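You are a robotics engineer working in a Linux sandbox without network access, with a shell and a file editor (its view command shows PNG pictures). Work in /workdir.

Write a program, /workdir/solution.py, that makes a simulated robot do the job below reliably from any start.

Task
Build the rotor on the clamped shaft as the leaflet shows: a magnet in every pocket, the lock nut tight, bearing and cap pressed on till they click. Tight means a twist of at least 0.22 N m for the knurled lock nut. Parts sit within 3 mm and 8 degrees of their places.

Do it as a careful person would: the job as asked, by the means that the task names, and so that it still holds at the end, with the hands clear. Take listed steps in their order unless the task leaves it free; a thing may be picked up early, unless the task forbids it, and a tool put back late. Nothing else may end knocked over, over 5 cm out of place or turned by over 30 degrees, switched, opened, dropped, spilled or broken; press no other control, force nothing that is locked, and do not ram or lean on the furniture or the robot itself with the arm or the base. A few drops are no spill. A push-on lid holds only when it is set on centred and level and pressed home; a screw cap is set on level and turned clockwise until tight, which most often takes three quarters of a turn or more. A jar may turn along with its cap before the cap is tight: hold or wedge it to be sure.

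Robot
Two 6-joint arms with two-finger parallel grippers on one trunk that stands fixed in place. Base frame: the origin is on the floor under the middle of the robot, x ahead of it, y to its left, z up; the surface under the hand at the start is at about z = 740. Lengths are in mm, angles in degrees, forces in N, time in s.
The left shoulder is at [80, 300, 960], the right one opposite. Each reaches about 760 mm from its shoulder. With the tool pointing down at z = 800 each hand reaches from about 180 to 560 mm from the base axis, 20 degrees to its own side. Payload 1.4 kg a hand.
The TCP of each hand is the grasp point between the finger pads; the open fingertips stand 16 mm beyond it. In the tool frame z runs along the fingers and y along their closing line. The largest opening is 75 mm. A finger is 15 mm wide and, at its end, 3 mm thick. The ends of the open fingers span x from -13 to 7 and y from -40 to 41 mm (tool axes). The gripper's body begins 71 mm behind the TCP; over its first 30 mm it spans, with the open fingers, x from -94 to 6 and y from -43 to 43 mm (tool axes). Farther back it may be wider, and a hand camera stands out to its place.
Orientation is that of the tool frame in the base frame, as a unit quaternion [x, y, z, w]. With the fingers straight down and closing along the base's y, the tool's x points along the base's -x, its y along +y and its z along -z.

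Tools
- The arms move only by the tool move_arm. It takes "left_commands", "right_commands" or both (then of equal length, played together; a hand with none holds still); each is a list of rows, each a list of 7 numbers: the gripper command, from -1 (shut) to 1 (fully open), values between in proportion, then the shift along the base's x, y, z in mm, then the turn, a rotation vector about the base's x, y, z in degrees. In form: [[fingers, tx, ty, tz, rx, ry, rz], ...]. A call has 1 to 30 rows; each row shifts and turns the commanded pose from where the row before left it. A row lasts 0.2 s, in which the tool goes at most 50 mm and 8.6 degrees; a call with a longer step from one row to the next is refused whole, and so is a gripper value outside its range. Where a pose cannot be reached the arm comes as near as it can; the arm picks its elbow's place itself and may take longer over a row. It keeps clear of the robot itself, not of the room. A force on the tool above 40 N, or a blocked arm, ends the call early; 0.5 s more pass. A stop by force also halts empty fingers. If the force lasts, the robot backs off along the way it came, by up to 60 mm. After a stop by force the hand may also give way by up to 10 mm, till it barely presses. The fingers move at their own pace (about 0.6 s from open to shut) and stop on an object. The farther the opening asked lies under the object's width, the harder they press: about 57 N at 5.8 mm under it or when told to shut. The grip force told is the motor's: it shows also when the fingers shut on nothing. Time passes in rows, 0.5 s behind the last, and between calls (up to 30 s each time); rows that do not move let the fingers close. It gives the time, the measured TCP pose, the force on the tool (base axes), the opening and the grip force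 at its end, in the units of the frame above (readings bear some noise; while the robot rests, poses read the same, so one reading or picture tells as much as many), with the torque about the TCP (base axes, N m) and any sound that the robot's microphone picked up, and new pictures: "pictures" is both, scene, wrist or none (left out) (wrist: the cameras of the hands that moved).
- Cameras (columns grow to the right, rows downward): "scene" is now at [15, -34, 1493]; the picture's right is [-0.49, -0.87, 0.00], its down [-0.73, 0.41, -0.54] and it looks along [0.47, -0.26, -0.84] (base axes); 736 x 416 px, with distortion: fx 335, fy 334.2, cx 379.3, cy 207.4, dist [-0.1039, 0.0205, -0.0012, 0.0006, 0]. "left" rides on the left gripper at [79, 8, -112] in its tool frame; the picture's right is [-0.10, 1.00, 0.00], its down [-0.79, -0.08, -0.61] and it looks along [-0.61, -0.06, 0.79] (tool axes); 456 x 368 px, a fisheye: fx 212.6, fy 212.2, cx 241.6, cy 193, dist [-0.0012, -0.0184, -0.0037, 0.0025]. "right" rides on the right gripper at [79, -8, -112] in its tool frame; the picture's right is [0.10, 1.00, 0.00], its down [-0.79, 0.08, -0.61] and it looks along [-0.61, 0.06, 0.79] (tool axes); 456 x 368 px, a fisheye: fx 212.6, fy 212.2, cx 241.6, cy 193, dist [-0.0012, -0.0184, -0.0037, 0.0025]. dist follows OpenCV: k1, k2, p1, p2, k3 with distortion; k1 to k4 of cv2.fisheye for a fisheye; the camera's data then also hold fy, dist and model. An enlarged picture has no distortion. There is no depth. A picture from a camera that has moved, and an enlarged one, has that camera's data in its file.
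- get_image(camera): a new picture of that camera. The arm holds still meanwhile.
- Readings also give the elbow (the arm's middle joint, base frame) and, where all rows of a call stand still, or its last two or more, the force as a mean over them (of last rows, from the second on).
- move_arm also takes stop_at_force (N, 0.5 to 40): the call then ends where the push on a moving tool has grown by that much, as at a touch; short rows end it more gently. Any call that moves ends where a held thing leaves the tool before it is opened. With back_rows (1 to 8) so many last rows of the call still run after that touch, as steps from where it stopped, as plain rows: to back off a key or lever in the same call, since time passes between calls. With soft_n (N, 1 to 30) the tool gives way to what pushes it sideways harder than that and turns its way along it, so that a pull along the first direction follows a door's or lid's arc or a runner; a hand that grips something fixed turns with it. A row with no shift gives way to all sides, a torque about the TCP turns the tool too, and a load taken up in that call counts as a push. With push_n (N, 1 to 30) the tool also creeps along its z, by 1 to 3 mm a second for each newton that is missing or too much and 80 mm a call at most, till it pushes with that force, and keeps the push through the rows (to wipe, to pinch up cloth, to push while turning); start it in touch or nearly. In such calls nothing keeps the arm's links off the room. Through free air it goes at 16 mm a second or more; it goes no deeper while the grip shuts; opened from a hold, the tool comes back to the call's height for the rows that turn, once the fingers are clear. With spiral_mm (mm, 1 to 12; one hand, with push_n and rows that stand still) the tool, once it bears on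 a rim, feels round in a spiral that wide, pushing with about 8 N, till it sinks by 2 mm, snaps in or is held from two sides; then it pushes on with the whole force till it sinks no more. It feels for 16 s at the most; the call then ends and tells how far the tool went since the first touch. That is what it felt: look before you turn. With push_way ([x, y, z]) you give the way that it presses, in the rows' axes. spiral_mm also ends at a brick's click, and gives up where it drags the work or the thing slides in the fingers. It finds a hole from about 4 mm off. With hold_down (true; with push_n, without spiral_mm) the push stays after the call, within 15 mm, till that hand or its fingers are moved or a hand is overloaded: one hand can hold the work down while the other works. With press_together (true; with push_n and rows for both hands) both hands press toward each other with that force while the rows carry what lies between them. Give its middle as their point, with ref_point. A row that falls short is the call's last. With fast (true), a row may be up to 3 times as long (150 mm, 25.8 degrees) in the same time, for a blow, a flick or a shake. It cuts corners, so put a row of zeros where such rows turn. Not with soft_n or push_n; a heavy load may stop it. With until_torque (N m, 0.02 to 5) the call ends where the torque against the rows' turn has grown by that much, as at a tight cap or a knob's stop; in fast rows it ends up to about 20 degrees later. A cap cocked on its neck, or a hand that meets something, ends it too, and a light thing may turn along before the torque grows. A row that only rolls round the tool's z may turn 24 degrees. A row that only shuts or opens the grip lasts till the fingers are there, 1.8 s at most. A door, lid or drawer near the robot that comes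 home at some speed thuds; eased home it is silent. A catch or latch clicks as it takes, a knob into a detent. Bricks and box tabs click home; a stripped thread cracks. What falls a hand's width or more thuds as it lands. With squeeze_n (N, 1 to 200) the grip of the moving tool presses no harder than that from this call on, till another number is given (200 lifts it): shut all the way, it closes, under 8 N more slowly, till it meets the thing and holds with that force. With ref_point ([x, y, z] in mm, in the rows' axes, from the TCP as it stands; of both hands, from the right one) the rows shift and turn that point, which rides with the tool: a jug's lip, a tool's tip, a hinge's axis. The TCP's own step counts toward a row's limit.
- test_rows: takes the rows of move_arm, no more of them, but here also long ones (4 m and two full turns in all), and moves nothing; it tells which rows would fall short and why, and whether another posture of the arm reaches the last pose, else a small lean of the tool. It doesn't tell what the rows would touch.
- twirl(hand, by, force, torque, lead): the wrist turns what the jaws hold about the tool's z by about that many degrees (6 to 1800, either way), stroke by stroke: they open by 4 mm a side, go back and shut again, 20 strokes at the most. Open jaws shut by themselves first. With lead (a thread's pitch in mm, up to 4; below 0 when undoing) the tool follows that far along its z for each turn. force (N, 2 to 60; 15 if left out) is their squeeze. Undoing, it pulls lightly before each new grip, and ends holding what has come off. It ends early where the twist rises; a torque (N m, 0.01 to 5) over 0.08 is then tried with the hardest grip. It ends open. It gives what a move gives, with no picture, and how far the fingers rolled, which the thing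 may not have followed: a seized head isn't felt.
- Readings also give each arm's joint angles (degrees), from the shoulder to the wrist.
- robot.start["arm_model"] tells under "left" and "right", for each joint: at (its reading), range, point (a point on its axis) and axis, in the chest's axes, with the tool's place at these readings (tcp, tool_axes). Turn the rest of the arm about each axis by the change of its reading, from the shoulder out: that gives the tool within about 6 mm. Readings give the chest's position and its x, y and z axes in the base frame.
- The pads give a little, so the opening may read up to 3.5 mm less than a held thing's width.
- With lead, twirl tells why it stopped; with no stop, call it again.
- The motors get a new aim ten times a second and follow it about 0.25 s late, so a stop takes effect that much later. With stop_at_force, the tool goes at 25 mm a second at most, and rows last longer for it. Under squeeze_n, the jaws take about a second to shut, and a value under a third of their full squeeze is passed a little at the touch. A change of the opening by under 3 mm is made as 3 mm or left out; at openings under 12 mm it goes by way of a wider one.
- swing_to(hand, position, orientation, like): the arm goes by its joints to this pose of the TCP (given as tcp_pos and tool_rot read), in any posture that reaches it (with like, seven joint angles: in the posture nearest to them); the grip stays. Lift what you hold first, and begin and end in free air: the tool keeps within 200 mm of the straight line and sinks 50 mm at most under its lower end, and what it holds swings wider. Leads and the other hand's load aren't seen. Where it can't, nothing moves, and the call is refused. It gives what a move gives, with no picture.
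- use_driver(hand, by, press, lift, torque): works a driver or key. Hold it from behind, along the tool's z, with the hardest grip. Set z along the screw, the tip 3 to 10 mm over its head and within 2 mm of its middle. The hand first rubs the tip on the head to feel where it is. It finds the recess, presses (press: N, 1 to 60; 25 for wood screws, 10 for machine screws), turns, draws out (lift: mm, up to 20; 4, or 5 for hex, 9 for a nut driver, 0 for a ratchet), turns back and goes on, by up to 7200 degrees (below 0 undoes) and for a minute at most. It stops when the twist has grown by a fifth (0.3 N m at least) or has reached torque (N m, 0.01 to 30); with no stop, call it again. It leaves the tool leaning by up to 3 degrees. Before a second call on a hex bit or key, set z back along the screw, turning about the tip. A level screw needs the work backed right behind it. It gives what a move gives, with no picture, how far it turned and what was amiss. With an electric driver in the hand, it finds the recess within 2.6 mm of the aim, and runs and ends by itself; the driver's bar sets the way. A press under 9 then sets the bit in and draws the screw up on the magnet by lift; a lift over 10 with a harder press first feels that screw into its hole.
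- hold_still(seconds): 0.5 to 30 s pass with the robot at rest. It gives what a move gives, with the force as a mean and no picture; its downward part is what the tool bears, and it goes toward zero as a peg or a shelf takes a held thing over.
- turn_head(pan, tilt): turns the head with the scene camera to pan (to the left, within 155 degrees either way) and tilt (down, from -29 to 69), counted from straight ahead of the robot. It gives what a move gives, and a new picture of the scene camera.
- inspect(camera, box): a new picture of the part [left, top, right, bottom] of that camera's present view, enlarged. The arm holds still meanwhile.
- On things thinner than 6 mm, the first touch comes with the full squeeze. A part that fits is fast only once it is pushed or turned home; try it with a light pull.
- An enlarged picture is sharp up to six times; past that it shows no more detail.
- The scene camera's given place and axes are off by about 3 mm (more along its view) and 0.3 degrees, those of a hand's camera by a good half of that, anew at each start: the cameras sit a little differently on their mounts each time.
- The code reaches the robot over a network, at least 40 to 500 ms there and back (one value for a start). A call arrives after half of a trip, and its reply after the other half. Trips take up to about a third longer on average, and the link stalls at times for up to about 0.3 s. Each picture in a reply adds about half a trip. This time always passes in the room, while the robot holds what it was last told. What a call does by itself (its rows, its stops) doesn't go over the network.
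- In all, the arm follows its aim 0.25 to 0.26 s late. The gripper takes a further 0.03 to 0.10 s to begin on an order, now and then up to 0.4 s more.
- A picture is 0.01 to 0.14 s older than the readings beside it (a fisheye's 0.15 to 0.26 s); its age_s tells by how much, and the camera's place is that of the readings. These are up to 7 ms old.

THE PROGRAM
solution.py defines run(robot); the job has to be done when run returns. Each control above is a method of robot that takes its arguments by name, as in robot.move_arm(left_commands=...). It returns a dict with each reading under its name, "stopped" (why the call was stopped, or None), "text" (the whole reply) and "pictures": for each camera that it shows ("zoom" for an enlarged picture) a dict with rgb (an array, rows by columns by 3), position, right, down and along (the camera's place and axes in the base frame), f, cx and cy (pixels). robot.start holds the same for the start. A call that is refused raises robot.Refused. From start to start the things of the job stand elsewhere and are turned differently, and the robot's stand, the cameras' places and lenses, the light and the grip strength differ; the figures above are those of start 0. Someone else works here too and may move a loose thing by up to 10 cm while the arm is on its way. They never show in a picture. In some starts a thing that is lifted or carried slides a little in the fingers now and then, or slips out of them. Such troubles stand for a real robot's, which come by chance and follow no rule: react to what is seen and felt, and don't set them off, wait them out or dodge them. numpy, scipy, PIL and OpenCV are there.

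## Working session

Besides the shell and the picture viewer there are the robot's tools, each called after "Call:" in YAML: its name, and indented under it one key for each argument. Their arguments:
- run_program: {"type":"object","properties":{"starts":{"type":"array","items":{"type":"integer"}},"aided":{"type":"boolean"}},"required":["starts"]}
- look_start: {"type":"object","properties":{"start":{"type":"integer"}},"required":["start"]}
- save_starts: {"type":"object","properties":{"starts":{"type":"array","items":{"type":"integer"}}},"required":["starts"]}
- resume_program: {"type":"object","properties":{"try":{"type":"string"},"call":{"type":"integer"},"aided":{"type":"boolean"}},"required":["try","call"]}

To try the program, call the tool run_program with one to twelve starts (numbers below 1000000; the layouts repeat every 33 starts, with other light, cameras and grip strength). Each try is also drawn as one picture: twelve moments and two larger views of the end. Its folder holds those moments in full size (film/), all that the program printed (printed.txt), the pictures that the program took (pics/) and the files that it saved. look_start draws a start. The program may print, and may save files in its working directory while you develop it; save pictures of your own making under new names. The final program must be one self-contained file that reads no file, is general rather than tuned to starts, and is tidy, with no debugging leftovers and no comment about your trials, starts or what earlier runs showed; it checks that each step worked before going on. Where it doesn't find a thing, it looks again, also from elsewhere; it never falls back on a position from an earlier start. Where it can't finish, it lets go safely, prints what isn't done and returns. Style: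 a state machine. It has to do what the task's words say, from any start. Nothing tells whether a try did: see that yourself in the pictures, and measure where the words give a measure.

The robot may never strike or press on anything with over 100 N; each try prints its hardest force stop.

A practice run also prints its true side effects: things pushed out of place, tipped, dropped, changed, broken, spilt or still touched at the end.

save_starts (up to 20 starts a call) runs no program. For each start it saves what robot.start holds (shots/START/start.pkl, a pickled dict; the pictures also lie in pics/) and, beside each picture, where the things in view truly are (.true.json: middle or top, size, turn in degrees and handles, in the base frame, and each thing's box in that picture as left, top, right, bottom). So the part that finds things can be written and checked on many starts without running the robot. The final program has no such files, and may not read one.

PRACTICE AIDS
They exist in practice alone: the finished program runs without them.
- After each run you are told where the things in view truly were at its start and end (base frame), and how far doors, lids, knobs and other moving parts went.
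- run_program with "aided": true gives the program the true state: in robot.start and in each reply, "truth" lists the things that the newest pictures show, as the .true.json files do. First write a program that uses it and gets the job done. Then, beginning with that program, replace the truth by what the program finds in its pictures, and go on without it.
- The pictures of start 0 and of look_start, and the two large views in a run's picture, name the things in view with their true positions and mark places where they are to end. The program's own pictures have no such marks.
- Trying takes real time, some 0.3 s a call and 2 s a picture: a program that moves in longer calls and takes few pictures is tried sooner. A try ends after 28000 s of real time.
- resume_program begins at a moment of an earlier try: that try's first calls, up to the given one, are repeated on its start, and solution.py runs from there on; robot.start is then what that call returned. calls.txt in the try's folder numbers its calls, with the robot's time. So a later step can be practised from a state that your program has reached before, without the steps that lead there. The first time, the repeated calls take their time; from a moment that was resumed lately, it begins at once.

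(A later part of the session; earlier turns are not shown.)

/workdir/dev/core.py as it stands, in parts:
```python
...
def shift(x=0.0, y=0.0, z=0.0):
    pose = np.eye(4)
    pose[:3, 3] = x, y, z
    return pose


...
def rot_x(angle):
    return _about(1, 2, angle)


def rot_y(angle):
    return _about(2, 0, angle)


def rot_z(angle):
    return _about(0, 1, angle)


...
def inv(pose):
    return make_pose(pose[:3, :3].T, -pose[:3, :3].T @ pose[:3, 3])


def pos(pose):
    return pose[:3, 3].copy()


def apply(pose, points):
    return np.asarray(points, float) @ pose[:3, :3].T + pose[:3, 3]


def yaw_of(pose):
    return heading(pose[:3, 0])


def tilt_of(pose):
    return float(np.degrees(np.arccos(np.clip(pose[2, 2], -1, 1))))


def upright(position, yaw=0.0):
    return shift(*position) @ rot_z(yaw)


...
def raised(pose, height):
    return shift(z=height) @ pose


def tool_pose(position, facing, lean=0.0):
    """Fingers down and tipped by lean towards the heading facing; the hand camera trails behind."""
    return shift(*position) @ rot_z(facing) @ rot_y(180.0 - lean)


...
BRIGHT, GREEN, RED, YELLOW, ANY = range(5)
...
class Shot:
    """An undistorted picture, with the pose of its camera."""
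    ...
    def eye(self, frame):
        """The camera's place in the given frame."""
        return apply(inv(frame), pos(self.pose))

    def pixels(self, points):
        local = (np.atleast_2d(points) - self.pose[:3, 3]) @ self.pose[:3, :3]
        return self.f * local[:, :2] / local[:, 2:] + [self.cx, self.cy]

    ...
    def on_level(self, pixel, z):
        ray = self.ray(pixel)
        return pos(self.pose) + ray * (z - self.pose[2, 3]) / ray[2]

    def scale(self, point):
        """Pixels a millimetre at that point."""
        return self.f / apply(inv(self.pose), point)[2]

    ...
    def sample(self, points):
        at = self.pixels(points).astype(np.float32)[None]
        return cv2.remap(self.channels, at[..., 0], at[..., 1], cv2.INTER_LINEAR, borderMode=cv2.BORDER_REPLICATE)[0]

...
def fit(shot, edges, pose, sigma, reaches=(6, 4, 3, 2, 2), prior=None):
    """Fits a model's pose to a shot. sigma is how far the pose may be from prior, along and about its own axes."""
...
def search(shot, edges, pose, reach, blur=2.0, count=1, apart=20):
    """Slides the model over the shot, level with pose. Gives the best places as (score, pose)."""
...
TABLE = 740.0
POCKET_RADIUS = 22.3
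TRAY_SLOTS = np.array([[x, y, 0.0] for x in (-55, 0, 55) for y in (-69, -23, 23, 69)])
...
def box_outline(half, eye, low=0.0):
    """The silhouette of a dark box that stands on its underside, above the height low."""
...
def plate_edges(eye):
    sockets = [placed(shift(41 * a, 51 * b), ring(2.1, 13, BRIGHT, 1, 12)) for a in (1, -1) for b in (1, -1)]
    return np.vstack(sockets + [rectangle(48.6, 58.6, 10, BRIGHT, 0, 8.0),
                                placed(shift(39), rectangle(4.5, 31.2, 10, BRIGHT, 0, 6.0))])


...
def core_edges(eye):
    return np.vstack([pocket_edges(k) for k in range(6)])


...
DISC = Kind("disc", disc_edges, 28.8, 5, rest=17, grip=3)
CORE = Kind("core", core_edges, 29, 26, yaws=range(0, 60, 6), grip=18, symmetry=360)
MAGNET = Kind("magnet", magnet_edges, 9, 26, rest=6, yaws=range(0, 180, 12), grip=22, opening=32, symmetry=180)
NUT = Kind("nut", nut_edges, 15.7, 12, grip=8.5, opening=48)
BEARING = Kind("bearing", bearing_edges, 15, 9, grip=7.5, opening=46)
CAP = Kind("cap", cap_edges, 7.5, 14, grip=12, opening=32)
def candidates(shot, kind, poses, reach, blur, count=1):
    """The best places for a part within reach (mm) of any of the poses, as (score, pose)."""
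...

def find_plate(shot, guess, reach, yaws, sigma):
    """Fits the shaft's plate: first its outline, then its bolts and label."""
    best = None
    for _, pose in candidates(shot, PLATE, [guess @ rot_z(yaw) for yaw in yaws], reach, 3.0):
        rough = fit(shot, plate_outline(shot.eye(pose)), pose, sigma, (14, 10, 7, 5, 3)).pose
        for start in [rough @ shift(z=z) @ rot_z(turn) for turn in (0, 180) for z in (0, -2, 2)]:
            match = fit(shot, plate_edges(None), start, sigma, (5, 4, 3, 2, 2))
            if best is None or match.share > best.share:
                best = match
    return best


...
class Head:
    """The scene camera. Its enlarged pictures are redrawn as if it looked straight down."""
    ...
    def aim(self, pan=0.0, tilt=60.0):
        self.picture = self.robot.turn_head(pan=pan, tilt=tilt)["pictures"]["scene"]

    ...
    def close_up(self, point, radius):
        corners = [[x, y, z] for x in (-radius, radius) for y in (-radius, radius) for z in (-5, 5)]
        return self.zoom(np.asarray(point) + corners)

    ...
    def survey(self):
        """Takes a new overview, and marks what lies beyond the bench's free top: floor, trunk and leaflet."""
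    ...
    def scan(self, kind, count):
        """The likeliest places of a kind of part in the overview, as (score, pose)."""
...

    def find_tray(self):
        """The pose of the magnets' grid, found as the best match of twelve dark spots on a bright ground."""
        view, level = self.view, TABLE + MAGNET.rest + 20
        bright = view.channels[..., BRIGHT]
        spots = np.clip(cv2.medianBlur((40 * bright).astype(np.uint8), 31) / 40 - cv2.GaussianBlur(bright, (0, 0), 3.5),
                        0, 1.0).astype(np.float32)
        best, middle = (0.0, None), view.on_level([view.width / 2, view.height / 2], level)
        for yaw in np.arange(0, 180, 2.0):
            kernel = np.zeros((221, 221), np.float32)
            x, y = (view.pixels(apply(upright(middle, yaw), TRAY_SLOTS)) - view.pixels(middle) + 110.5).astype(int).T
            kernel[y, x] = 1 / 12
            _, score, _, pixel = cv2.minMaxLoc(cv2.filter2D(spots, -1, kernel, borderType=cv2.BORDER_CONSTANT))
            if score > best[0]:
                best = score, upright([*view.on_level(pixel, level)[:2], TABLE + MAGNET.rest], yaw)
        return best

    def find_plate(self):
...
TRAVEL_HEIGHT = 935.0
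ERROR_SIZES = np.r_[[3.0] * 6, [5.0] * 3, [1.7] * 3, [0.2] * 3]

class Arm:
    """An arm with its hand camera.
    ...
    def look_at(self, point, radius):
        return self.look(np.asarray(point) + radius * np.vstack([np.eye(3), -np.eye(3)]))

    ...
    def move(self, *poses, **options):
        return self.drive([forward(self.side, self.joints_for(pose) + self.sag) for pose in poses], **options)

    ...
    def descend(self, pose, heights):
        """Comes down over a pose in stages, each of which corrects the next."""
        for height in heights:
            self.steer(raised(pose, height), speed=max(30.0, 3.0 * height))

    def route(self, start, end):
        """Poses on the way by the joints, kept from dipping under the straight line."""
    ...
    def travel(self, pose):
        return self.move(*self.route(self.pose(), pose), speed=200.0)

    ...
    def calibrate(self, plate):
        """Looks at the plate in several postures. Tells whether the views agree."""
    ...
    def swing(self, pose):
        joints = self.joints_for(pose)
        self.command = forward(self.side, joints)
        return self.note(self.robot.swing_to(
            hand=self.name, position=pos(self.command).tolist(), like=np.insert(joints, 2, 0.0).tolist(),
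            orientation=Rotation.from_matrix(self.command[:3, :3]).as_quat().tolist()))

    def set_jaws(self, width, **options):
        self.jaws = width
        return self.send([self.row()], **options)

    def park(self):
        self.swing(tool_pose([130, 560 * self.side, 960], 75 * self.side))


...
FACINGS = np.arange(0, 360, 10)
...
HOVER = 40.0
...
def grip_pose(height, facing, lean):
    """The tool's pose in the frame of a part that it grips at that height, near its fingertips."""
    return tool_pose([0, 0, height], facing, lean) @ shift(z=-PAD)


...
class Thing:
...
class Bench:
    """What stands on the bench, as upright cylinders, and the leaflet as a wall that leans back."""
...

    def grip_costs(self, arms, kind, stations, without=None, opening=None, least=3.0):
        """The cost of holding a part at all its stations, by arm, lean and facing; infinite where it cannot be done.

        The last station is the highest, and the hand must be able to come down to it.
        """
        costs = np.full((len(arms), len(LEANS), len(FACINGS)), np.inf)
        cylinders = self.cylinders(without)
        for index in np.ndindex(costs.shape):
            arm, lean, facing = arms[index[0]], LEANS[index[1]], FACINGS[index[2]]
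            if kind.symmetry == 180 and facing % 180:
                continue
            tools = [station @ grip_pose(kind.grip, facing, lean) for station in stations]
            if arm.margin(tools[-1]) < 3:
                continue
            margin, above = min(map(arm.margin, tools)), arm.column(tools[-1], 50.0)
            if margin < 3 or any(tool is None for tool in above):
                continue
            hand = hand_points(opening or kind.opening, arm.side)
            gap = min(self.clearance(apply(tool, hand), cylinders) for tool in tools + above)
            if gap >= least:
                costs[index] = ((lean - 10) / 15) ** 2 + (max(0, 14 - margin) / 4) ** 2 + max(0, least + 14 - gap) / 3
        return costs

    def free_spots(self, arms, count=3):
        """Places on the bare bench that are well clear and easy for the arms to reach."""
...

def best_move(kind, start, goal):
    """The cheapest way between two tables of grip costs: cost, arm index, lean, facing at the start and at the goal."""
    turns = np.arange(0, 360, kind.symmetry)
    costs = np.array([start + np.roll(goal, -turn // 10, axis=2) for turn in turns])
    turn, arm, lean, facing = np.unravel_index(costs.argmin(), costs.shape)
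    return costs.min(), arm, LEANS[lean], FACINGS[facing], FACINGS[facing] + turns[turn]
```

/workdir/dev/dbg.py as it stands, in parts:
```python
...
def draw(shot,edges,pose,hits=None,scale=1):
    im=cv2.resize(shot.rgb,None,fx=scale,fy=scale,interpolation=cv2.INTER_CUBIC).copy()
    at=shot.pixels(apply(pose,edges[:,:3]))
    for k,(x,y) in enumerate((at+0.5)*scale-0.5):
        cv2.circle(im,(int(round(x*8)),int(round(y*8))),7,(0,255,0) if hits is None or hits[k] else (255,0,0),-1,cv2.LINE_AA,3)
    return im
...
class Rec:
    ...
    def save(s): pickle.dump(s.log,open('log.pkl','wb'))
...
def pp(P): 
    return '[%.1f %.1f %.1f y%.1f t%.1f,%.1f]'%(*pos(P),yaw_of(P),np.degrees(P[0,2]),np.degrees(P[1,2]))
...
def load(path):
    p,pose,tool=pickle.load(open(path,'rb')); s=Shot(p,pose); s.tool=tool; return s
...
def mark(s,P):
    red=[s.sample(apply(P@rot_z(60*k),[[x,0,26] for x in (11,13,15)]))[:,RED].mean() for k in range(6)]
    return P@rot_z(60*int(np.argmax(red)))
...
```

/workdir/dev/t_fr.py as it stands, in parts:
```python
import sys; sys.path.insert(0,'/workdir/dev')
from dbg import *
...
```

```bash
cd /workdir && python - <<'E'
s=open('src/p4_head.py').read()
i=s.index('    def find_tray('); j=s.index('    def find_plate(')
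s=s[:i]+'''    def find_tray(self):
        """The best match of the magnets' grid, as dark spots on a bright ground: (score, pose)."""
        view, level = self.view, TABLE + MAGNET.rest + 20
        bright = view.channels[..., BRIGHT]
        ground = cv2.medianBlur((40 * bright).astype(np.uint8), 31) / 40
        spots = np.pad(np.clip(ground - cv2.GaussianBlur(bright, (0, 0), 3.5), 0, 1), 100).astype(np.float32)
        best, middle = (0.0, None), view.on_level([view.width / 2, view.height / 2], level)
        for yaw in np.arange(0, 180, 2.0):
            slots = (view.pixels(apply(upright(middle, yaw), TRAY_SLOTS)) - view.pixels(middle) + 100.5).astype(int)
            scores = sum(spots[y:y + view.height:2, x:x + view.width:2] for x, y in slots) / len(slots)
            _, score, _, pixel = cv2.minMaxLoc(scores)
            if score > best[0]:
                best = score, upright([*view.on_level(2 * np.array(pixel), level)[:2], TABLE + MAGNET.rest], yaw)
        return best

'''+s[j:]
open('src/p4_head.py','w').write(s)
s=open('src/p5_arm.py').read().replace("[5.0] * 3, [1.7]","[7.0] * 3, [1.7]")
open('src/p5_arm.py','w').write(s)
s=open('src/p3_parts.py').read()
s+='''def refit(shot, kind, pose, sigma, prior=None, edges=None):
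    """Fits a part that is known to a few pixels. A round part keeps its yaw."""
    sigma = [*sigma[:5], sigma[5] if len(kind.yaws) > 1 else 1e-3]
    edges = kind.edges(shot.eye(pose)) if edges is None else edges
    return fit(shot, edges, pose, sigma, (10, 7, 5, 3, 2, 2), prior)


def turned_to_mark(shot, core):
    """The core's pose, turned by sixths so that its x points along the red mark."""
    turns = [core @ rot_z(60 * k) for k in range(6)]
    return max(turns, key=lambda pose: shot.sample(apply(pose, [[x, 0, 26] for x in (11, 13, 15)]))[:, RED].sum())


def find_part(shot, kind, guess, reach, rise=3.0):
    """Finds a part that rests within reach of guess, level or tilted over the board's edge."""
    turns = (-8, 0, 8) if kind is MAGNET else kind.yaws
    level = upright(pos(guess), yaw_of(guess))
    _, pose = candidates(shot, kind, [level @ rot_z(turn) for turn in turns], reach, 2.5)[0]
    match = refit(shot, kind, pose, [5, 5, rise, 0.5, 0.5, 5])
    if kind not in (DISC, MAGNET):
        tilted = refit(shot, kind, match.pose, [5, 5, rise, 5, 5, 5])
        if tilt_of(tilted.pose) > 3.5 and tilted.share >= match.share:
            match = tilted
    if kind is CORE:
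        match.pose = turned_to_mark(shot, match.pose)
    return match


'''
open('src/p3_parts.py','w').write(s)
E
cat > src/p7_job.py <<'E'
# ------------------------------------------------------------------- the job

ORDER = [DISC, CORE] + [MAGNET] * 6 + [CORE] + [MAGNET] * 6 + [DISC, NUT, BEARING, CAP]
FLANGE, SHOULDER, THREAD, SEAT, TIP = 44.0, 104.5, 121.5, 132.5, 141.5


class Setback(Exception):
    """A step went wrong; the hand is to be cleared and the bench looked over again."""


class Job:
    """A state machine: each state is a method that returns the next state, or None at the end."""

    def __init__(self, robot):
        self.robot = robot
        self.arms = [Arm(robot, 1), Arm(robot, -1)]
        self.head = Head(robot)
        self.todo = list(ORDER)
        self.bench = self.arm = self.thing = self.goal = self.grip = self.held = None
        self.pockets = []
        self.pocket = None
        self.setbacks = 0

    @property
    def kind(self):
        return self.todo[0]

    @property
    def plate(self):
        return self.bench.plate

    # ---- moving between places

    def come_over(self, arm, tool):
        """Brings the hand to a pose by way of the free air over it."""
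        if self.arm is not arm:
            self.clear_view()
        self.arm = arm
        column = arm.column(tool)[::-1]
        arm.move(*arm.route(arm.pose(), column[0]), *column, tool, speed=200.0)

    def withdraw(self):
        self.arm.move(*[pose for pose in self.arm.column(self.arm.pose()) if pose is not None], speed=120.0)

    def clear_view(self):
        if self.arm is not None:
            self.arm.sag[:] = 0
            self.arm.travel(self.arm.parking())
        self.arm = None

    def part_pose(self):
        """Where the held part is."""
        return self.arm.pose() @ self.held

    def tool_for(self, pose):
        return pose @ inv(self.held)

    # ---- states: finding things

    def start(self):
        for arm in self.arms:
            arm.swing(arm.parking())
        self.head.aim()
        self.head.survey()
        plate = self.head.find_plate()
        self.bench = Bench(self.head, plate.pose)
        self.take_stock()
        for arm in self.arms:
            self.arm = arm
            arm.calibrate(self.plate)
            self.clear_view()
        return self.choose

    def take_stock(self):
        things = []
        for kind in (CORE, DISC, BEARING, CAP, NUT):
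            wanted, matches = self.todo.count(kind), []
            for score, pose in self.head.scan(kind, wanted + 3):
                taken = [self.plate] + [thing.pose for thing in things]
                if min(np.hypot(*(pos(pose) - pos(other))[:2]) for other in taken) < 32 or len(matches) == wanted:
                    continue
                match = find_part(self.head.close_up(pos(pose), kind.radius + 25), kind, pose, 6, rise=0.5)
                note("stock", kind.name, score, match.share, match.pose)
                if match.share > 0.6:
                    matches.append(Thing(kind, match.pose))
            things += matches
        _, tray = self.head.find_tray()
        things += [Thing(MAGNET, tray @ shift(*slot)) for slot in TRAY_SLOTS]
        self.bench.fixtures += [[*apply(tray, slot)[:2], 38, TABLE + 16] for slot in TRAY_SLOTS]
        self.bench.things = things

    # ---- states: choosing and picking

    def goals(self):
        """The places for the next part, each with its pocket and its table of grip costs."""
        kind, bench = self.kind, self.bench
        if kind is MAGNET:
            return [(pocket, self.pocket_pose(pocket), self.pocket_costs(pocket)) for pocket in self.pockets[:1]]
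        low = {NUT: 106.0, BEARING: 118.0, CAP: 128.0}.get(kind, max(bench.stack, 70.0))
        stations = [self.plate @ shift(z=low), self.plate @ shift(z=TIP + 16)]
        costs = bench.grip_costs(self.arms, kind, stations, least=-np.inf)
        if kind is NUT:
            costs = np.max([np.roll(costs, turn, axis=2) for turn in range(9)], axis=0)
        return [(None, self.plate, costs)]

    def pocket_pose(self, pocket):
        return self.plate @ rot_z(60 * pocket) @ shift(POCKET_RADIUS, 0, self.bench.stack)

    def pocket_costs(self, pocket):
        pose = self.pocket_pose(pocket)
        stations = [pose @ shift(z=-10), pose @ tilted_entry(*ENTRY, 0), pose @ shift(z=20)]
        return self.bench.grip_costs(self.arms, MAGNET, stations, opening=18, least=-0.5)

    def choose(self):
        if not self.todo:
            return self.finish
        kind, bench = self.kind, self.bench
        starts = [(thing, bench.grip_costs(self.arms, kind, [thing.pose, raised(thing.pose, HOVER)], thing))
                  for thing in bench.things if thing.kind is kind]
        self.pocket, place, ends = self.goals()[0]
        plans = [(*best_move(kind, costs, ends), thing, place, None) for thing, costs in starts]
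        if min(plan[0] for plan in plans) > 6:
            for spot in bench.free_spots(self.arms, 2):
                there = bench.grip_costs(self.arms, kind, [spot, raised(spot, HOVER)], any_facing=True)
                for yaw in range(0, min(kind.symmetry, 360), 10):
                    turned = graspable(kind, np.roll(there, -yaw // 10, axis=2))
                    onward = best_move(kind, turned, ends)[0] + 5
                    for thing, costs in starts:
                        cost, *move = best_move(kind, costs, turned)
                        plans.append((cost + onward, *move, thing, spot @ rot_z(yaw), spot))
        cost, arm, lean, facing, final, self.thing, place, self.spot = min(plans, key=lambda plan: plan[0])
        note("plan", kind.name, cost, self.arms[arm].name, lean, facing, final, self.thing.pose, self.pocket, self.spot)
        if not np.isfinite(cost):
            raise Setback("no way to reach the " + kind.name)
        self.hand, self.grip = self.arms[arm], grip_pose(kind.grip, facing, lean)
        self.goal = place @ rot_z(final - facing)
        return self.pick

    def pick(self):
        arm, thing, kind = self.hand, self.thing, self.kind
        if arm.jaws != kind.opening:
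            arm.set_jaws(kind.opening)
        arm.sag[:] = 0
        self.come_over(arm, raised(thing.pose @ self.grip, HOVER))
        for height, reach in ((14, 18), (0, 6)):
            shot = arm.look_at(apply(thing.pose, [0, 0, kind.height / 2]), kind.radius + reach)
            match = find_part(shot, kind, thing.pose, reach)
            note("see", kind.name, match.share, match.pose, shot=shot, kind=kind, match=match)
            if match.share < 0.55:
                raise Setback("the %s is not where it was" % kind.name)
            thing.pose = match.pose
            arm.descend(thing.pose @ self.grip, (26, 14) if height else (6, 0))
        self.held = inv(arm.pose()) @ thing.pose
        arm.set_jaws(0)
        note("grip", arm.width, inv(arm.pose()) @ thing.pose @ self.grip)
        if abs(arm.width + 1 - 2 * kind.radius) > 3:
            raise Setback("the grip on the %s missed" % kind.name)
        self.bench.things.remove(thing)
        arm.move(raised(thing.pose @ self.grip, 30), speed=40.0)
        self.withdraw()
        self.measure_held()
        if self.spot is not None:
            return self.put_down
        return {MAGNET: self.insert_magnet, NUT: self.start_nut, BEARING: self.press_on,
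                CAP: self.press_on}.get(kind, self.slide_on)

    def measure_held(self):
        arm, kind = self.arm, self.kind
        shot = arm.look_at(apply(self.part_pose(), [0, 0, kind.height / 2]), kind.radius + 13)
        guess = shot.tool @ self.held
        edges = held_edges(kind, shot.eye(guess))
        _, pose = search(shot, edges, guess, 6 * shot.scale(pos(guess)), 2.5)[0]
        match = refit(shot, kind, pose, [3, 3, 3, 2, 4, 2], guess, edges)
        note("held", match.share, inv(guess) @ match.pose, shot=shot, edges=edges, match=match)
        if match.share < 0.5:
            raise Setback("the %s is not in the hand" % kind.name)
        self.held = inv(shot.tool) @ match.pose

    def let_go(self, opening):
        arm = self.arm
        arm.sag[:] = 0
        arm.move(arm.pose())
        arm.set_jaws(opening)
        self.held = None

    def put_down(self):
        """Stands the part on the bench, for the other hand or for another grip."""
        arm, kind = self.arm, self.kind
        tool = self.tool_for(self.goal)
        self.come_over(arm, raised(tool, HOVER))
        arm.descend(tool, (24, 12, 5))
        arm.move(raised(tool, -5), speed=15.0)
        pose = self.part_pose()
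        note("down", pose)
        self.let_go(kind.opening)
        arm.move(raised(arm.pose(), 30), speed=40.0)
        self.withdraw()
        self.bench.things.append(Thing(kind, upright([*pose[:2, 3], TABLE], yaw_of(pose))))
        return self.choose

    # ---- states: building

    def height(self):
        """The height of the held part's underside over the bench."""
        return self.part_pose()[2, 3] - self.plate[2, 3]

    def sight_plate(self):
        """The plate's pose as the working arm sees it from where it is."""
        shot = self.arm.look_at(apply(self.plate, [0, 0, 10]), 85)
        edges = plate_edges(None)
        _, pose = search(shot, edges, self.plate, 6 * shot.scale(pos(self.plate)), 1.5)[0]
        match = fit(shot, edges, pose, [3, 3, 2, 0.3, 0.3, 1], (5, 4, 3, 2, 2), self.plate)
        note("plate", match.share, inv(self.plate) @ match.pose, shot=shot, edges=edges, match=match)
        return upright(pos(match.pose), yaw_of(match.pose)) if match.share > 0.35 else self.plate

    def slide_on(self):
        """Lowers a disc or a core over the shaft."""
        arm, kind = self.arm, self.kind
        turn, seat = inv(self.plate) @ self.goal, max(self.bench.stack, FLANGE)
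        self.come_over(arm, self.tool_for(raised(self.goal, TIP + 26)))
        arm.descend(self.tool_for(self.goal), (TIP + 18, TIP + 12))
        base = self.sight_plate()
        tool = self.tool_for(base @ turn)
        arm.descend(tool, (TIP + 6, 130, 118, 110))
        note("over", inv(base @ turn) @ self.part_pose())
        arm.move(raised(tool, 92), speed=20.0)
        note("entered", inv(base @ turn) @ self.part_pose())
        if self.height() > 103.5:
            raise Setback("stuck")
        lowest = TIP - 74 / -tool[2, 2] - kind.grip
        arm.move(raised(tool, lowest - 3 if lowest > seat + 3 else seat - 8), speed=25.0)
        note("low", inv(base @ turn) @ self.part_pose())
        self.let_go(kind.opening)
        self.withdraw()
        self.bench.stack = seat + kind.height
        self.pockets = list(range(6)) if kind is CORE else []
        self.todo.pop(0)
        return self.choose

    def sight_core(self):
        """The top core's pose as the working arm sees it from where it is."""
        guess = self.plate @ shift(z=self.bench.stack - CORE.height)
        shot = self.arm.look_at(apply(guess, [0, 0, CORE.height]), 36)
        edges = core_edges(None)
        _, pose = search(shot, edges, guess, 6 * shot.scale(pos(guess)), 2.0)[0]
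        match = fit(shot, edges, pose, [3, 3, 1.5, 0.5, 0.5, 2], (8, 5, 3, 2, 2), guess)
        note("core", match.share, inv(guess) @ match.pose, shot=shot, edges=edges, match=match)
        return match

    def insert_magnet(self):
        """Tips a corner of the magnet into the pocket, pushes it into the pocket's corner and rights it."""
        arm = self.arm
        turn = inv(self.pocket_pose(self.pocket)) @ self.goal
        self.come_over(arm, self.tool_for(raised(self.goal, 26)))
        arm.descend(self.tool_for(self.goal), (18,))
        pocket = self.sight_core().pose @ rot_z(60 * self.pocket) @ shift(POCKET_RADIUS, 0, CORE.height)

        def tool(*entry):
            return self.tool_for(pocket @ tilted_entry(*entry) @ turn)

        arm.descend(tool(*ENTRY, 0), (12, 7, 3))
        note("over", inv(pocket @ tilted_entry(*ENTRY, 0) @ turn) @ self.part_pose())
        arm.move(tool(*ENTRY, -6), tool(7, 13, -7), speed=15.0)
        arm.move(tool(7, 13, -8, 0.5), tool(6, 12, -10, 0), tool(2.5, 9, -16, 0), speed=15.0)
        note("in", inv(pocket @ turn) @ self.part_pose())
        if apply(inv(pocket), pos(self.part_pose()))[2] > -6:
            raise Setback("magnet stuck")
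        self.let_go(27)
        arm.move(raised(arm.pose(), 25), speed=40.0)
        self.sight_core()
        self.withdraw()
        self.pockets.remove(self.pocket)
        self.todo.pop(0)
        return self.choose

    def start_nut(self):
        return None

    def press_on(self):
        return None

    def finish(self):
        self.clear_view()


ENTRY = (0.0, 6.5)


def tilted_entry(x, y, z, tilt=1.0):
    """A magnet in its pocket's frame, tipped away from the shaft and sideways, its lowest corner at x, y, z."""
    return shift(x, y, z) @ rot_y(12 * tilt) @ rot_x(-6.5 * tilt) @ shift(-2.5, -9)


def held_edges(kind, eye):
    if kind is MAGNET:
        edges = box_outline([2.5, 9, 13], eye)
        return edges[(edges[:, 2] < 13) | (np.abs(edges[:, 4]) > 0.9)]
    return kind.edges(eye)


def note(*items, **things):
    pass


E
python - <<'E'
s=open('/workdir/src/p5_arm.py').read()
s=s.replace('''    def park(self):
        self.swing(tool_pose([130, 560 * self.side, 960], 75 * self.side))''','''    def parking(self):
        """A pose beside the robot, out of the head's view."""
        return tool_pose([130, 560 * self.side, 960], 75 * self.side)''')
open('/workdir/src/p5_arm.py','w').write(s)
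s=open('/workdir/src/p6_bench.py').read()
s=s.replace("opening=None, least=3.0):","opening=None, least=3.0, any_facing=False):").replace("if kind.symmetry == 180 and facing % 180:","if kind is MAGNET and facing % 180 and not any_facing:")
s=s.replace("max(0, least + 14 - gap) / 3","max(0, min(least + 14, 5 * least + 5) - gap) / 3")
s=s.replace('''def best_move(''','''def graspable(kind, costs):
    """A magnet is gripped by its narrow edges only."""
    return np.where(FACINGS % 180 == 0, costs, np.inf) if kind is MAGNET else costs


def best_move(''')
open('/workdir/src/p6_bench.py','w').write(s)
E
./build.sh
cat > dev/run.py <<'E'
import sys,os,io,traceback,time; sys.path.insert(0,'/workdir/dev')
import core
from dbg import *
class Rec2(Rec):
    def __init__(s,robot,n=0): super().__init__(robot); s.n0=n
    def n(s): return s.n0+len(s.log)
def dump(job,state,robot):
    class P(pickle.Pickler):
        def persistent_id(s,o):
            if o is robot: return ('robot',)
            if isinstance(o,Kind): return ('kind',[k for k,v in vars(core).items() if v is o][0])
            if isinstance(o,Shot) or isinstance(o,np.ndarray) and o.size>1e5:
                key=BIG.get(id(o))
                if key is None:
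                    key=BIG[id(o)]=(os.path.abspath('big%d.npz'%len(BIG)),o)
                    if isinstance(o,Shot): np.savez_compressed(key[0],rgb=o.rgb,k=[o.f,o.cx,o.cy],pose=o.pose)
                    else: np.savez_compressed(key[0],a=o)
                return ('big',key[0])
    os.makedirs('st',exist_ok=True)
    P(open('st/%d.pkl'%robot.n(),'wb')).dump((job,state.__name__))
BIG={}
def undump(path,robot):
    memo={}
    class U(pickle.Unpickler):
        def persistent_load(s,p):
            if p[0]=='robot': return robot
            if p[0]=='kind': return getattr(core,p[1])
            if p[1] not in memo:
                z=np.load(p[1]); memo[p[1]]=z['a'] if 'a' in z else Shot(dict(rgb=z['rgb'],f=z['k'][0],cx=z['k'][1],cy=z['k'][2]),z['pose'])
            return memo[p[1]]
    job,name=U(open(path,'rb')).load(); return job,getattr(job,name)
def fmt(x):
    if isinstance(x,np.ndarray) and x.shape==(4,4): return pp(x)
    if isinstance(x,(float,np.floating)): return '%.2f'%x
    return str(x)
def setup(robot,resume=None):
    n=int(resume.split('/')[-1]) if resume else 0
    robot=Rec2(robot,n); LOG=open('notes.txt','w'); os.makedirs('sh',exist_ok=True)
    def note(*items,shot=None,edges=None,match=None,kind=None):
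        LOG.write('%d '%robot.n()+' '.join(map(fmt,items))+'\n'); LOG.flush()
        if shot is not None:
            name='sh/%04d_%s'%(robot.n(),items[0]); im=shot.rgb
            if match is not None:
                if edges is None: edges=kind.edges(shot.eye(match.pose))
                im=draw(shot,edges,match.pose,match.hits if match.hits is not None and len(match.hits)==len(edges) else None)
            cv2.imwrite(name+'.jpg',im[...,::-1],[1,90])
            pickle.dump((cv2.imencode('.png',shot.rgb)[1],shot.f,shot.cx,shot.cy,shot.pose,getattr(shot,'tool',None),None if match is None else match.pose,[fmt(i) for i in items]),open(name+'.pk','wb'))
    core.note=note
    if resume: job,state=undump('/workdir/runs/%s/st/%s.pkl'%tuple(resume.split('/')),robot)
    else: job=core.Job(robot); state=job.start
    return robot,job,state,note
def loadshot(path):
    png,f,cx,cy,pose,tool,P,items=pickle.load(open(path,'rb')); s=Shot(dict(rgb=cv2.imdecode(png,1),f=f,cx=cx,cy=cy),pose); s.tool=tool; return s,P,items
def drive(robot,job,state,note,until=None):
    while state is not None:
        dump(job,state,robot); note('==',state.__name__,len(job.todo))
        if until and until(job,state): break
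        state=job.step(state) if hasattr(job,'step') else state()
    robot.save(); return state
E
cat > solution.py <<'E'
import sys; sys.path.insert(0,'/workdir/dev')
from run import *
def run(robot):
    robot,job,state,note=setup(robot)
    try: drive(robot,job,state,note)
    except Exception: print(traceback.format_exc()[-700:])
E
```

```text
(no output)
```

Call:
run_program:
  starts: [14]

```text
start 14: the program ran to its end; ended at 301 s after 171 calls; force stops 0; side effects: ro magnet1 is still touched; picture: runs/020_start14/film.png
truly, at the start (base frame, mm): balance disc middle [474.0, -272.0, 759.0], turned -103.0 degrees; rotor core middle [535.0, -18.0, 753.0], turned 0.0 degrees; magnet block middle [333.0, 241.0, 759.0], turned -70.0 degrees; magnet block middle [349.0, 198.0, 759.0], turned -70.0 degrees; magnet block middle [365.0, 155.0, 759.0], turned -70.0 degrees; magnet block middle [380.0, 112.0, 759.0], turned -70.0 degrees; magnet block middle [385.0, 260.0, 759.0], turned -70.0 degrees; magnet block middle [401.0, 217.0, 759.0], turned -70.0 degrees; balance disc middle [452.0, -364.0, 759.0], turned -103.0 degrees; rotor core middle [313.0, -73.0, 753.0], turned -149.0 degrees; magnet block middle [416.0, 174.0, 759.0], turned -70.0 degrees; magnet block middle [432.0, 130.0, 759.0], turned -70.0 degrees; magnet block middle [437.0, 279.0, 759.0], turned -70.0 degrees; magnet block middle [452.0, 236.0, 759.0], turned -70.0 degrees; magnet block middle [468.0, 193.0, 759.0], turned -70.0 degrees; magnet block middle [484.0, 149.0, 759.0], turned -70.0 degrees
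truly, at the end (base frame, mm): balance disc middle [455.0, -30.0, 787.0], turned 168.0 degrees; rotor core middle [535.0, -18.0, 753.0], turned 0.0 degrees; magnet block middle [332.0, 241.0, 759.0], turned -70.0 degrees; magnet block middle [467.0, -49.0, 845.0], turned -150.0 degrees; magnet block middle [444.0, -50.0, 802.0], turned -27.0 degrees; magnet block middle [433.0, -31.0, 802.0], turned -88.0 degrees; magnet block middle [384.0, 260.0, 759.0], turned -70.0 degrees; magnet block middle [400.0, 217.0, 759.0], turned -70.0 degrees; balance disc middle [452.0, -364.0, 759.0], turned -103.0 degrees; rotor core middle [455.0, -30.0, 802.0], turned -88.0 degrees; magnet block middle [415.0, 173.0, 759.0], turned -70.0 degrees; magnet block middle [431.0, 130.0, 759.0], turned -70.0 degrees; magnet block middle [436.0, 278.0, 759.0], turned -70.0 degrees; magnet block middle [451.0, 235.0, 759.0], turned -70.0 degrees; magnet block middle [467.0, 192.0, 759.0], turned -70.0 degrees; magnet block middle [482.0, 149.0, 759.0], turned -70.0 degrees
scend(tool(*ENTRY, 0), (12, 7, 3))
    ~~~~~~~~~~~^^^^^^^^^^^^^^^^^^^^^^^^^^^^^
  File "/workdir/dev/core.py", line 709, in descend
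    self.steer(raised(pose, height), speed=max(30.0, 3.0 * height))
    ~~~~~~~~~~^^^^^^^^^^^^^^^^^^^^^^^^^^^^^^^^^^^^^^^^^^^^^^^^^^^^^
  File "/workdir/dev/core.py", line 703, in steer
    self.move(pose, speed=speed, rest=1)
    ~~~~~~~~~^^^^^^^^^^^^^^^^^^^^^^^^^^^
  File "/workdir/dev/core.py", line 699, in move
    return self.drive([forward(self.side, self.joints_for(pose) + self.sag) for pose in poses], **options)
                                          ~~~~~~~~~~~~~~~~~~~~~~^~~~~~~~~~
TypeError: unsupported operand type(s) for +: 'NoneType' and 'float'
```

```bash
cd /workdir && cut -c1-170 $(ls -d runs/* | tail -1)/notes.txt | head -90
```

```text
0 == start 19
16 stock core 0.84 1.00 [313.0 -69.9 739.9 y121.2 t0.1,-0.1]
17 stock core 0.79 0.86 [534.8 -15.1 740.0 y-90.0 t0.0,-0.1]
18 stock disc 0.65 0.89 [473.2 -268.5 756.9 y0.0 t0.1,-0.4]
19 stock disc 0.64 0.85 [451.0 -360.8 756.8 y0.0 t0.4,-0.5]
20 stock bearing 0.70 0.91 [391.7 -121.7 740.1 y0.0 t-0.1,0.0]
21 stock cap 0.84 0.47 [591.9 -196.0 740.0 y-0.1 t4.1,2.0]
22 stock cap 0.51 0.29 [782.3 -6.3 740.0 y-0.0 t-0.0,-0.0]
23 stock cap 0.47 0.24 [500.2 -29.8 740.0 y0.0 t0.0,-0.0]
24 stock nut 0.64 0.70 [465.1 -125.7 740.0 y0.0 t-0.0,0.0]
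51 == choose 19
51 plan disc 0.00 right 10 100 190 [473.2 -268.5 756.9 y0.0 t0.1,-0.4] None None
51 == pick 19
55 see disc 0.76 [469.0 -268.6 754.0 y0.0 t-0.2,0.4]
58 see disc 0.85 [468.4 -268.7 754.9 y0.0 t-0.2,0.4]
61 grip 56.30 [-0.4 0.0 -0.5 y-0.1 t-0.1,-0.1]
64 held 0.83 [-0.0 1.2 0.7 y-0.0 t-0.2,-0.1]
64 == slide_on 19
68 plate 0.95 [-0.9 -1.1 0.4 y0.0 t0.1,0.0]
72 over [-0.1 0.8 113.6 y0.1 t0.1,-0.5]
73 entered [0.8 -0.7 91.7 y-0.0 t-0.0,0.3]
74 low [-0.4 -1.5 64.2 y0.1 t-0.0,0.2]
77 == choose 18
77 plan core 0.22 right 15 190 190 [313.0 -69.9 739.9 y121.2 t0.1,-0.1] None None
77 == pick 18
79 see core 1.00 [309.6 -71.3 740.5 y121.3 t0.1,0.1]
82 see core 0.97 [309.6 -71.9 741.0 y121.2 t0.1,0.1]
85 grip 57.30 [0.0 -0.3 0.1 y0.1 t0.2,0.1]
88 held 0.98 [0.7 -0.5 0.3 y-0.0 t-0.1,0.2]
88 == slide_on 18
92 plate 0.96 [-1.7 0.1 1.6 y-0.1 t0.1,0.0]
96 over [0.2 -0.9 113.1 y0.1 t0.3,0.3]
97 entered [1.5 0.3 92.9 y0.0 t-0.2,0.0]
98 low [2.3 1.2 47.8 y0.0 t-0.4,-0.1]
101 == choose 17
101 plan magnet 5.04 left 15 0 180 [377.4 114.0 746.0 y20.0 t0.0,0.0] 0 None
101 == pick 17
105 see magnet 0.97 [379.8 114.7 744.2 y19.9 t0.1,-0.1]
108 see magnet 1.00 [380.4 115.7 743.5 y20.0 t0.1,-0.1]
111 grip 16.60 [0.7 0.1 -0.9 y-0.0 t0.2,0.2]
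114 held 1.00 [0.5 -0.2 2.1 y-0.2 t-3.5,0.1]
114 == insert_magnet 17
117 core 0.73 [0.5 0.9 0.3 y0.2 t0.1,-0.1]
120 over [2.3 0.4 6.1 y-0.0 t-0.5,0.0]
122 in [0.9 0.4 -11.2 y0.7 t-1.0,-0.6]
126 core 0.69 [-0.3 -0.5 0.6 y1.0 t0.1,-0.1]
127 == choose 16
127 plan magnet 5.42 right 20 0 180 [361.7 157.2 746.0 y20.0 t0.0,0.0] 1 None
127 == pick 16
132 see magnet 0.97 [364.3 159.6 746.7 y19.5 t0.1,-0.2]
135 see magnet 0.97 [364.4 160.0 748.1 y19.1 t0.1,-0.2]
138 grip 16.60 [0.2 -0.7 -1.2 y0.0 t0.0,-0.1]
141 held 0.97 [-0.2 0.6 1.7 y0.2 t-4.6,-0.2]
141 == insert_magnet 16
144 core 0.73 [0.9 0.8 -0.4 y0.7 t-0.0,0.1]
147 over [1.3 -0.1 5.3 y-0.0 t-0.2,0.2]
149 in [0.8 1.7 -12.0 y0.4 t-0.9,-0.6]
153 core 0.68 [2.2 -0.9 -0.2 y1.8 t0.1,0.2]
154 == choose 15
154 plan magnet 10.83 left 35 0 0 [345.9 200.4 746.0 y20.0 t0.0,0.0] 2 None
154 == pick 15
159 see magnet 0.97 [347.2 201.6 743.8 y19.6 t0.1,-0.2]
162 see magnet 0.81 [347.1 202.2 741.6 y19.6 t0.1,-0.2]
165 grip 16.60 [0.1 0.0 0.3 y-0.0 t0.0,0.2]
168 held 1.00 [-0.3 0.4 2.8 y0.1 t-6.6,0.1]
168 == insert_magnet 15
171 core 0.86 [0.0 0.9 0.1 y1.6 t0.0,-0.3]
```

```bash
cd /workdir; ls; wc -l src/*.py dev/*.py; cat build.sh; cat solution.py
```

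```text
build.sh
dev
mont.py
pics
runs
shots
solution.py
src
start0
   139 src/p1_geometry.py
   206 src/p2_vision.py
   153 src/p3_parts.py
    96 src/p4_head.py
   182 src/p5_arm.py
   120 src/p6_bench.py
   304 src/p7_job.py
  1200 dev/core.py
   107 dev/dbg.py
    31 dev/geo.py
    47 dev/h.py
    27 dev/kin.py
    59 dev/run.py
    26 dev/t_bundle.py
     8 dev/t_fr.py
    17 dev/t_ov.py
    14 dev/t_ov2.py
     9 dev/t_parts.py
    15 dev/t_pl2.py
    25 dev/t_plate.py
    82 dev/vis.py
  2867 total
#!/bin/sh
cd /workdir; cat src/p*.py > dev/core.py
import sys; sys.path.insert(0,'/workdir/dev')
from run import *
def run(robot):
    robot,job,state,note=setup(robot)
    try: drive(robot,job,state,note)
    except Exception: print(traceback.format_exc()[-700:])
```

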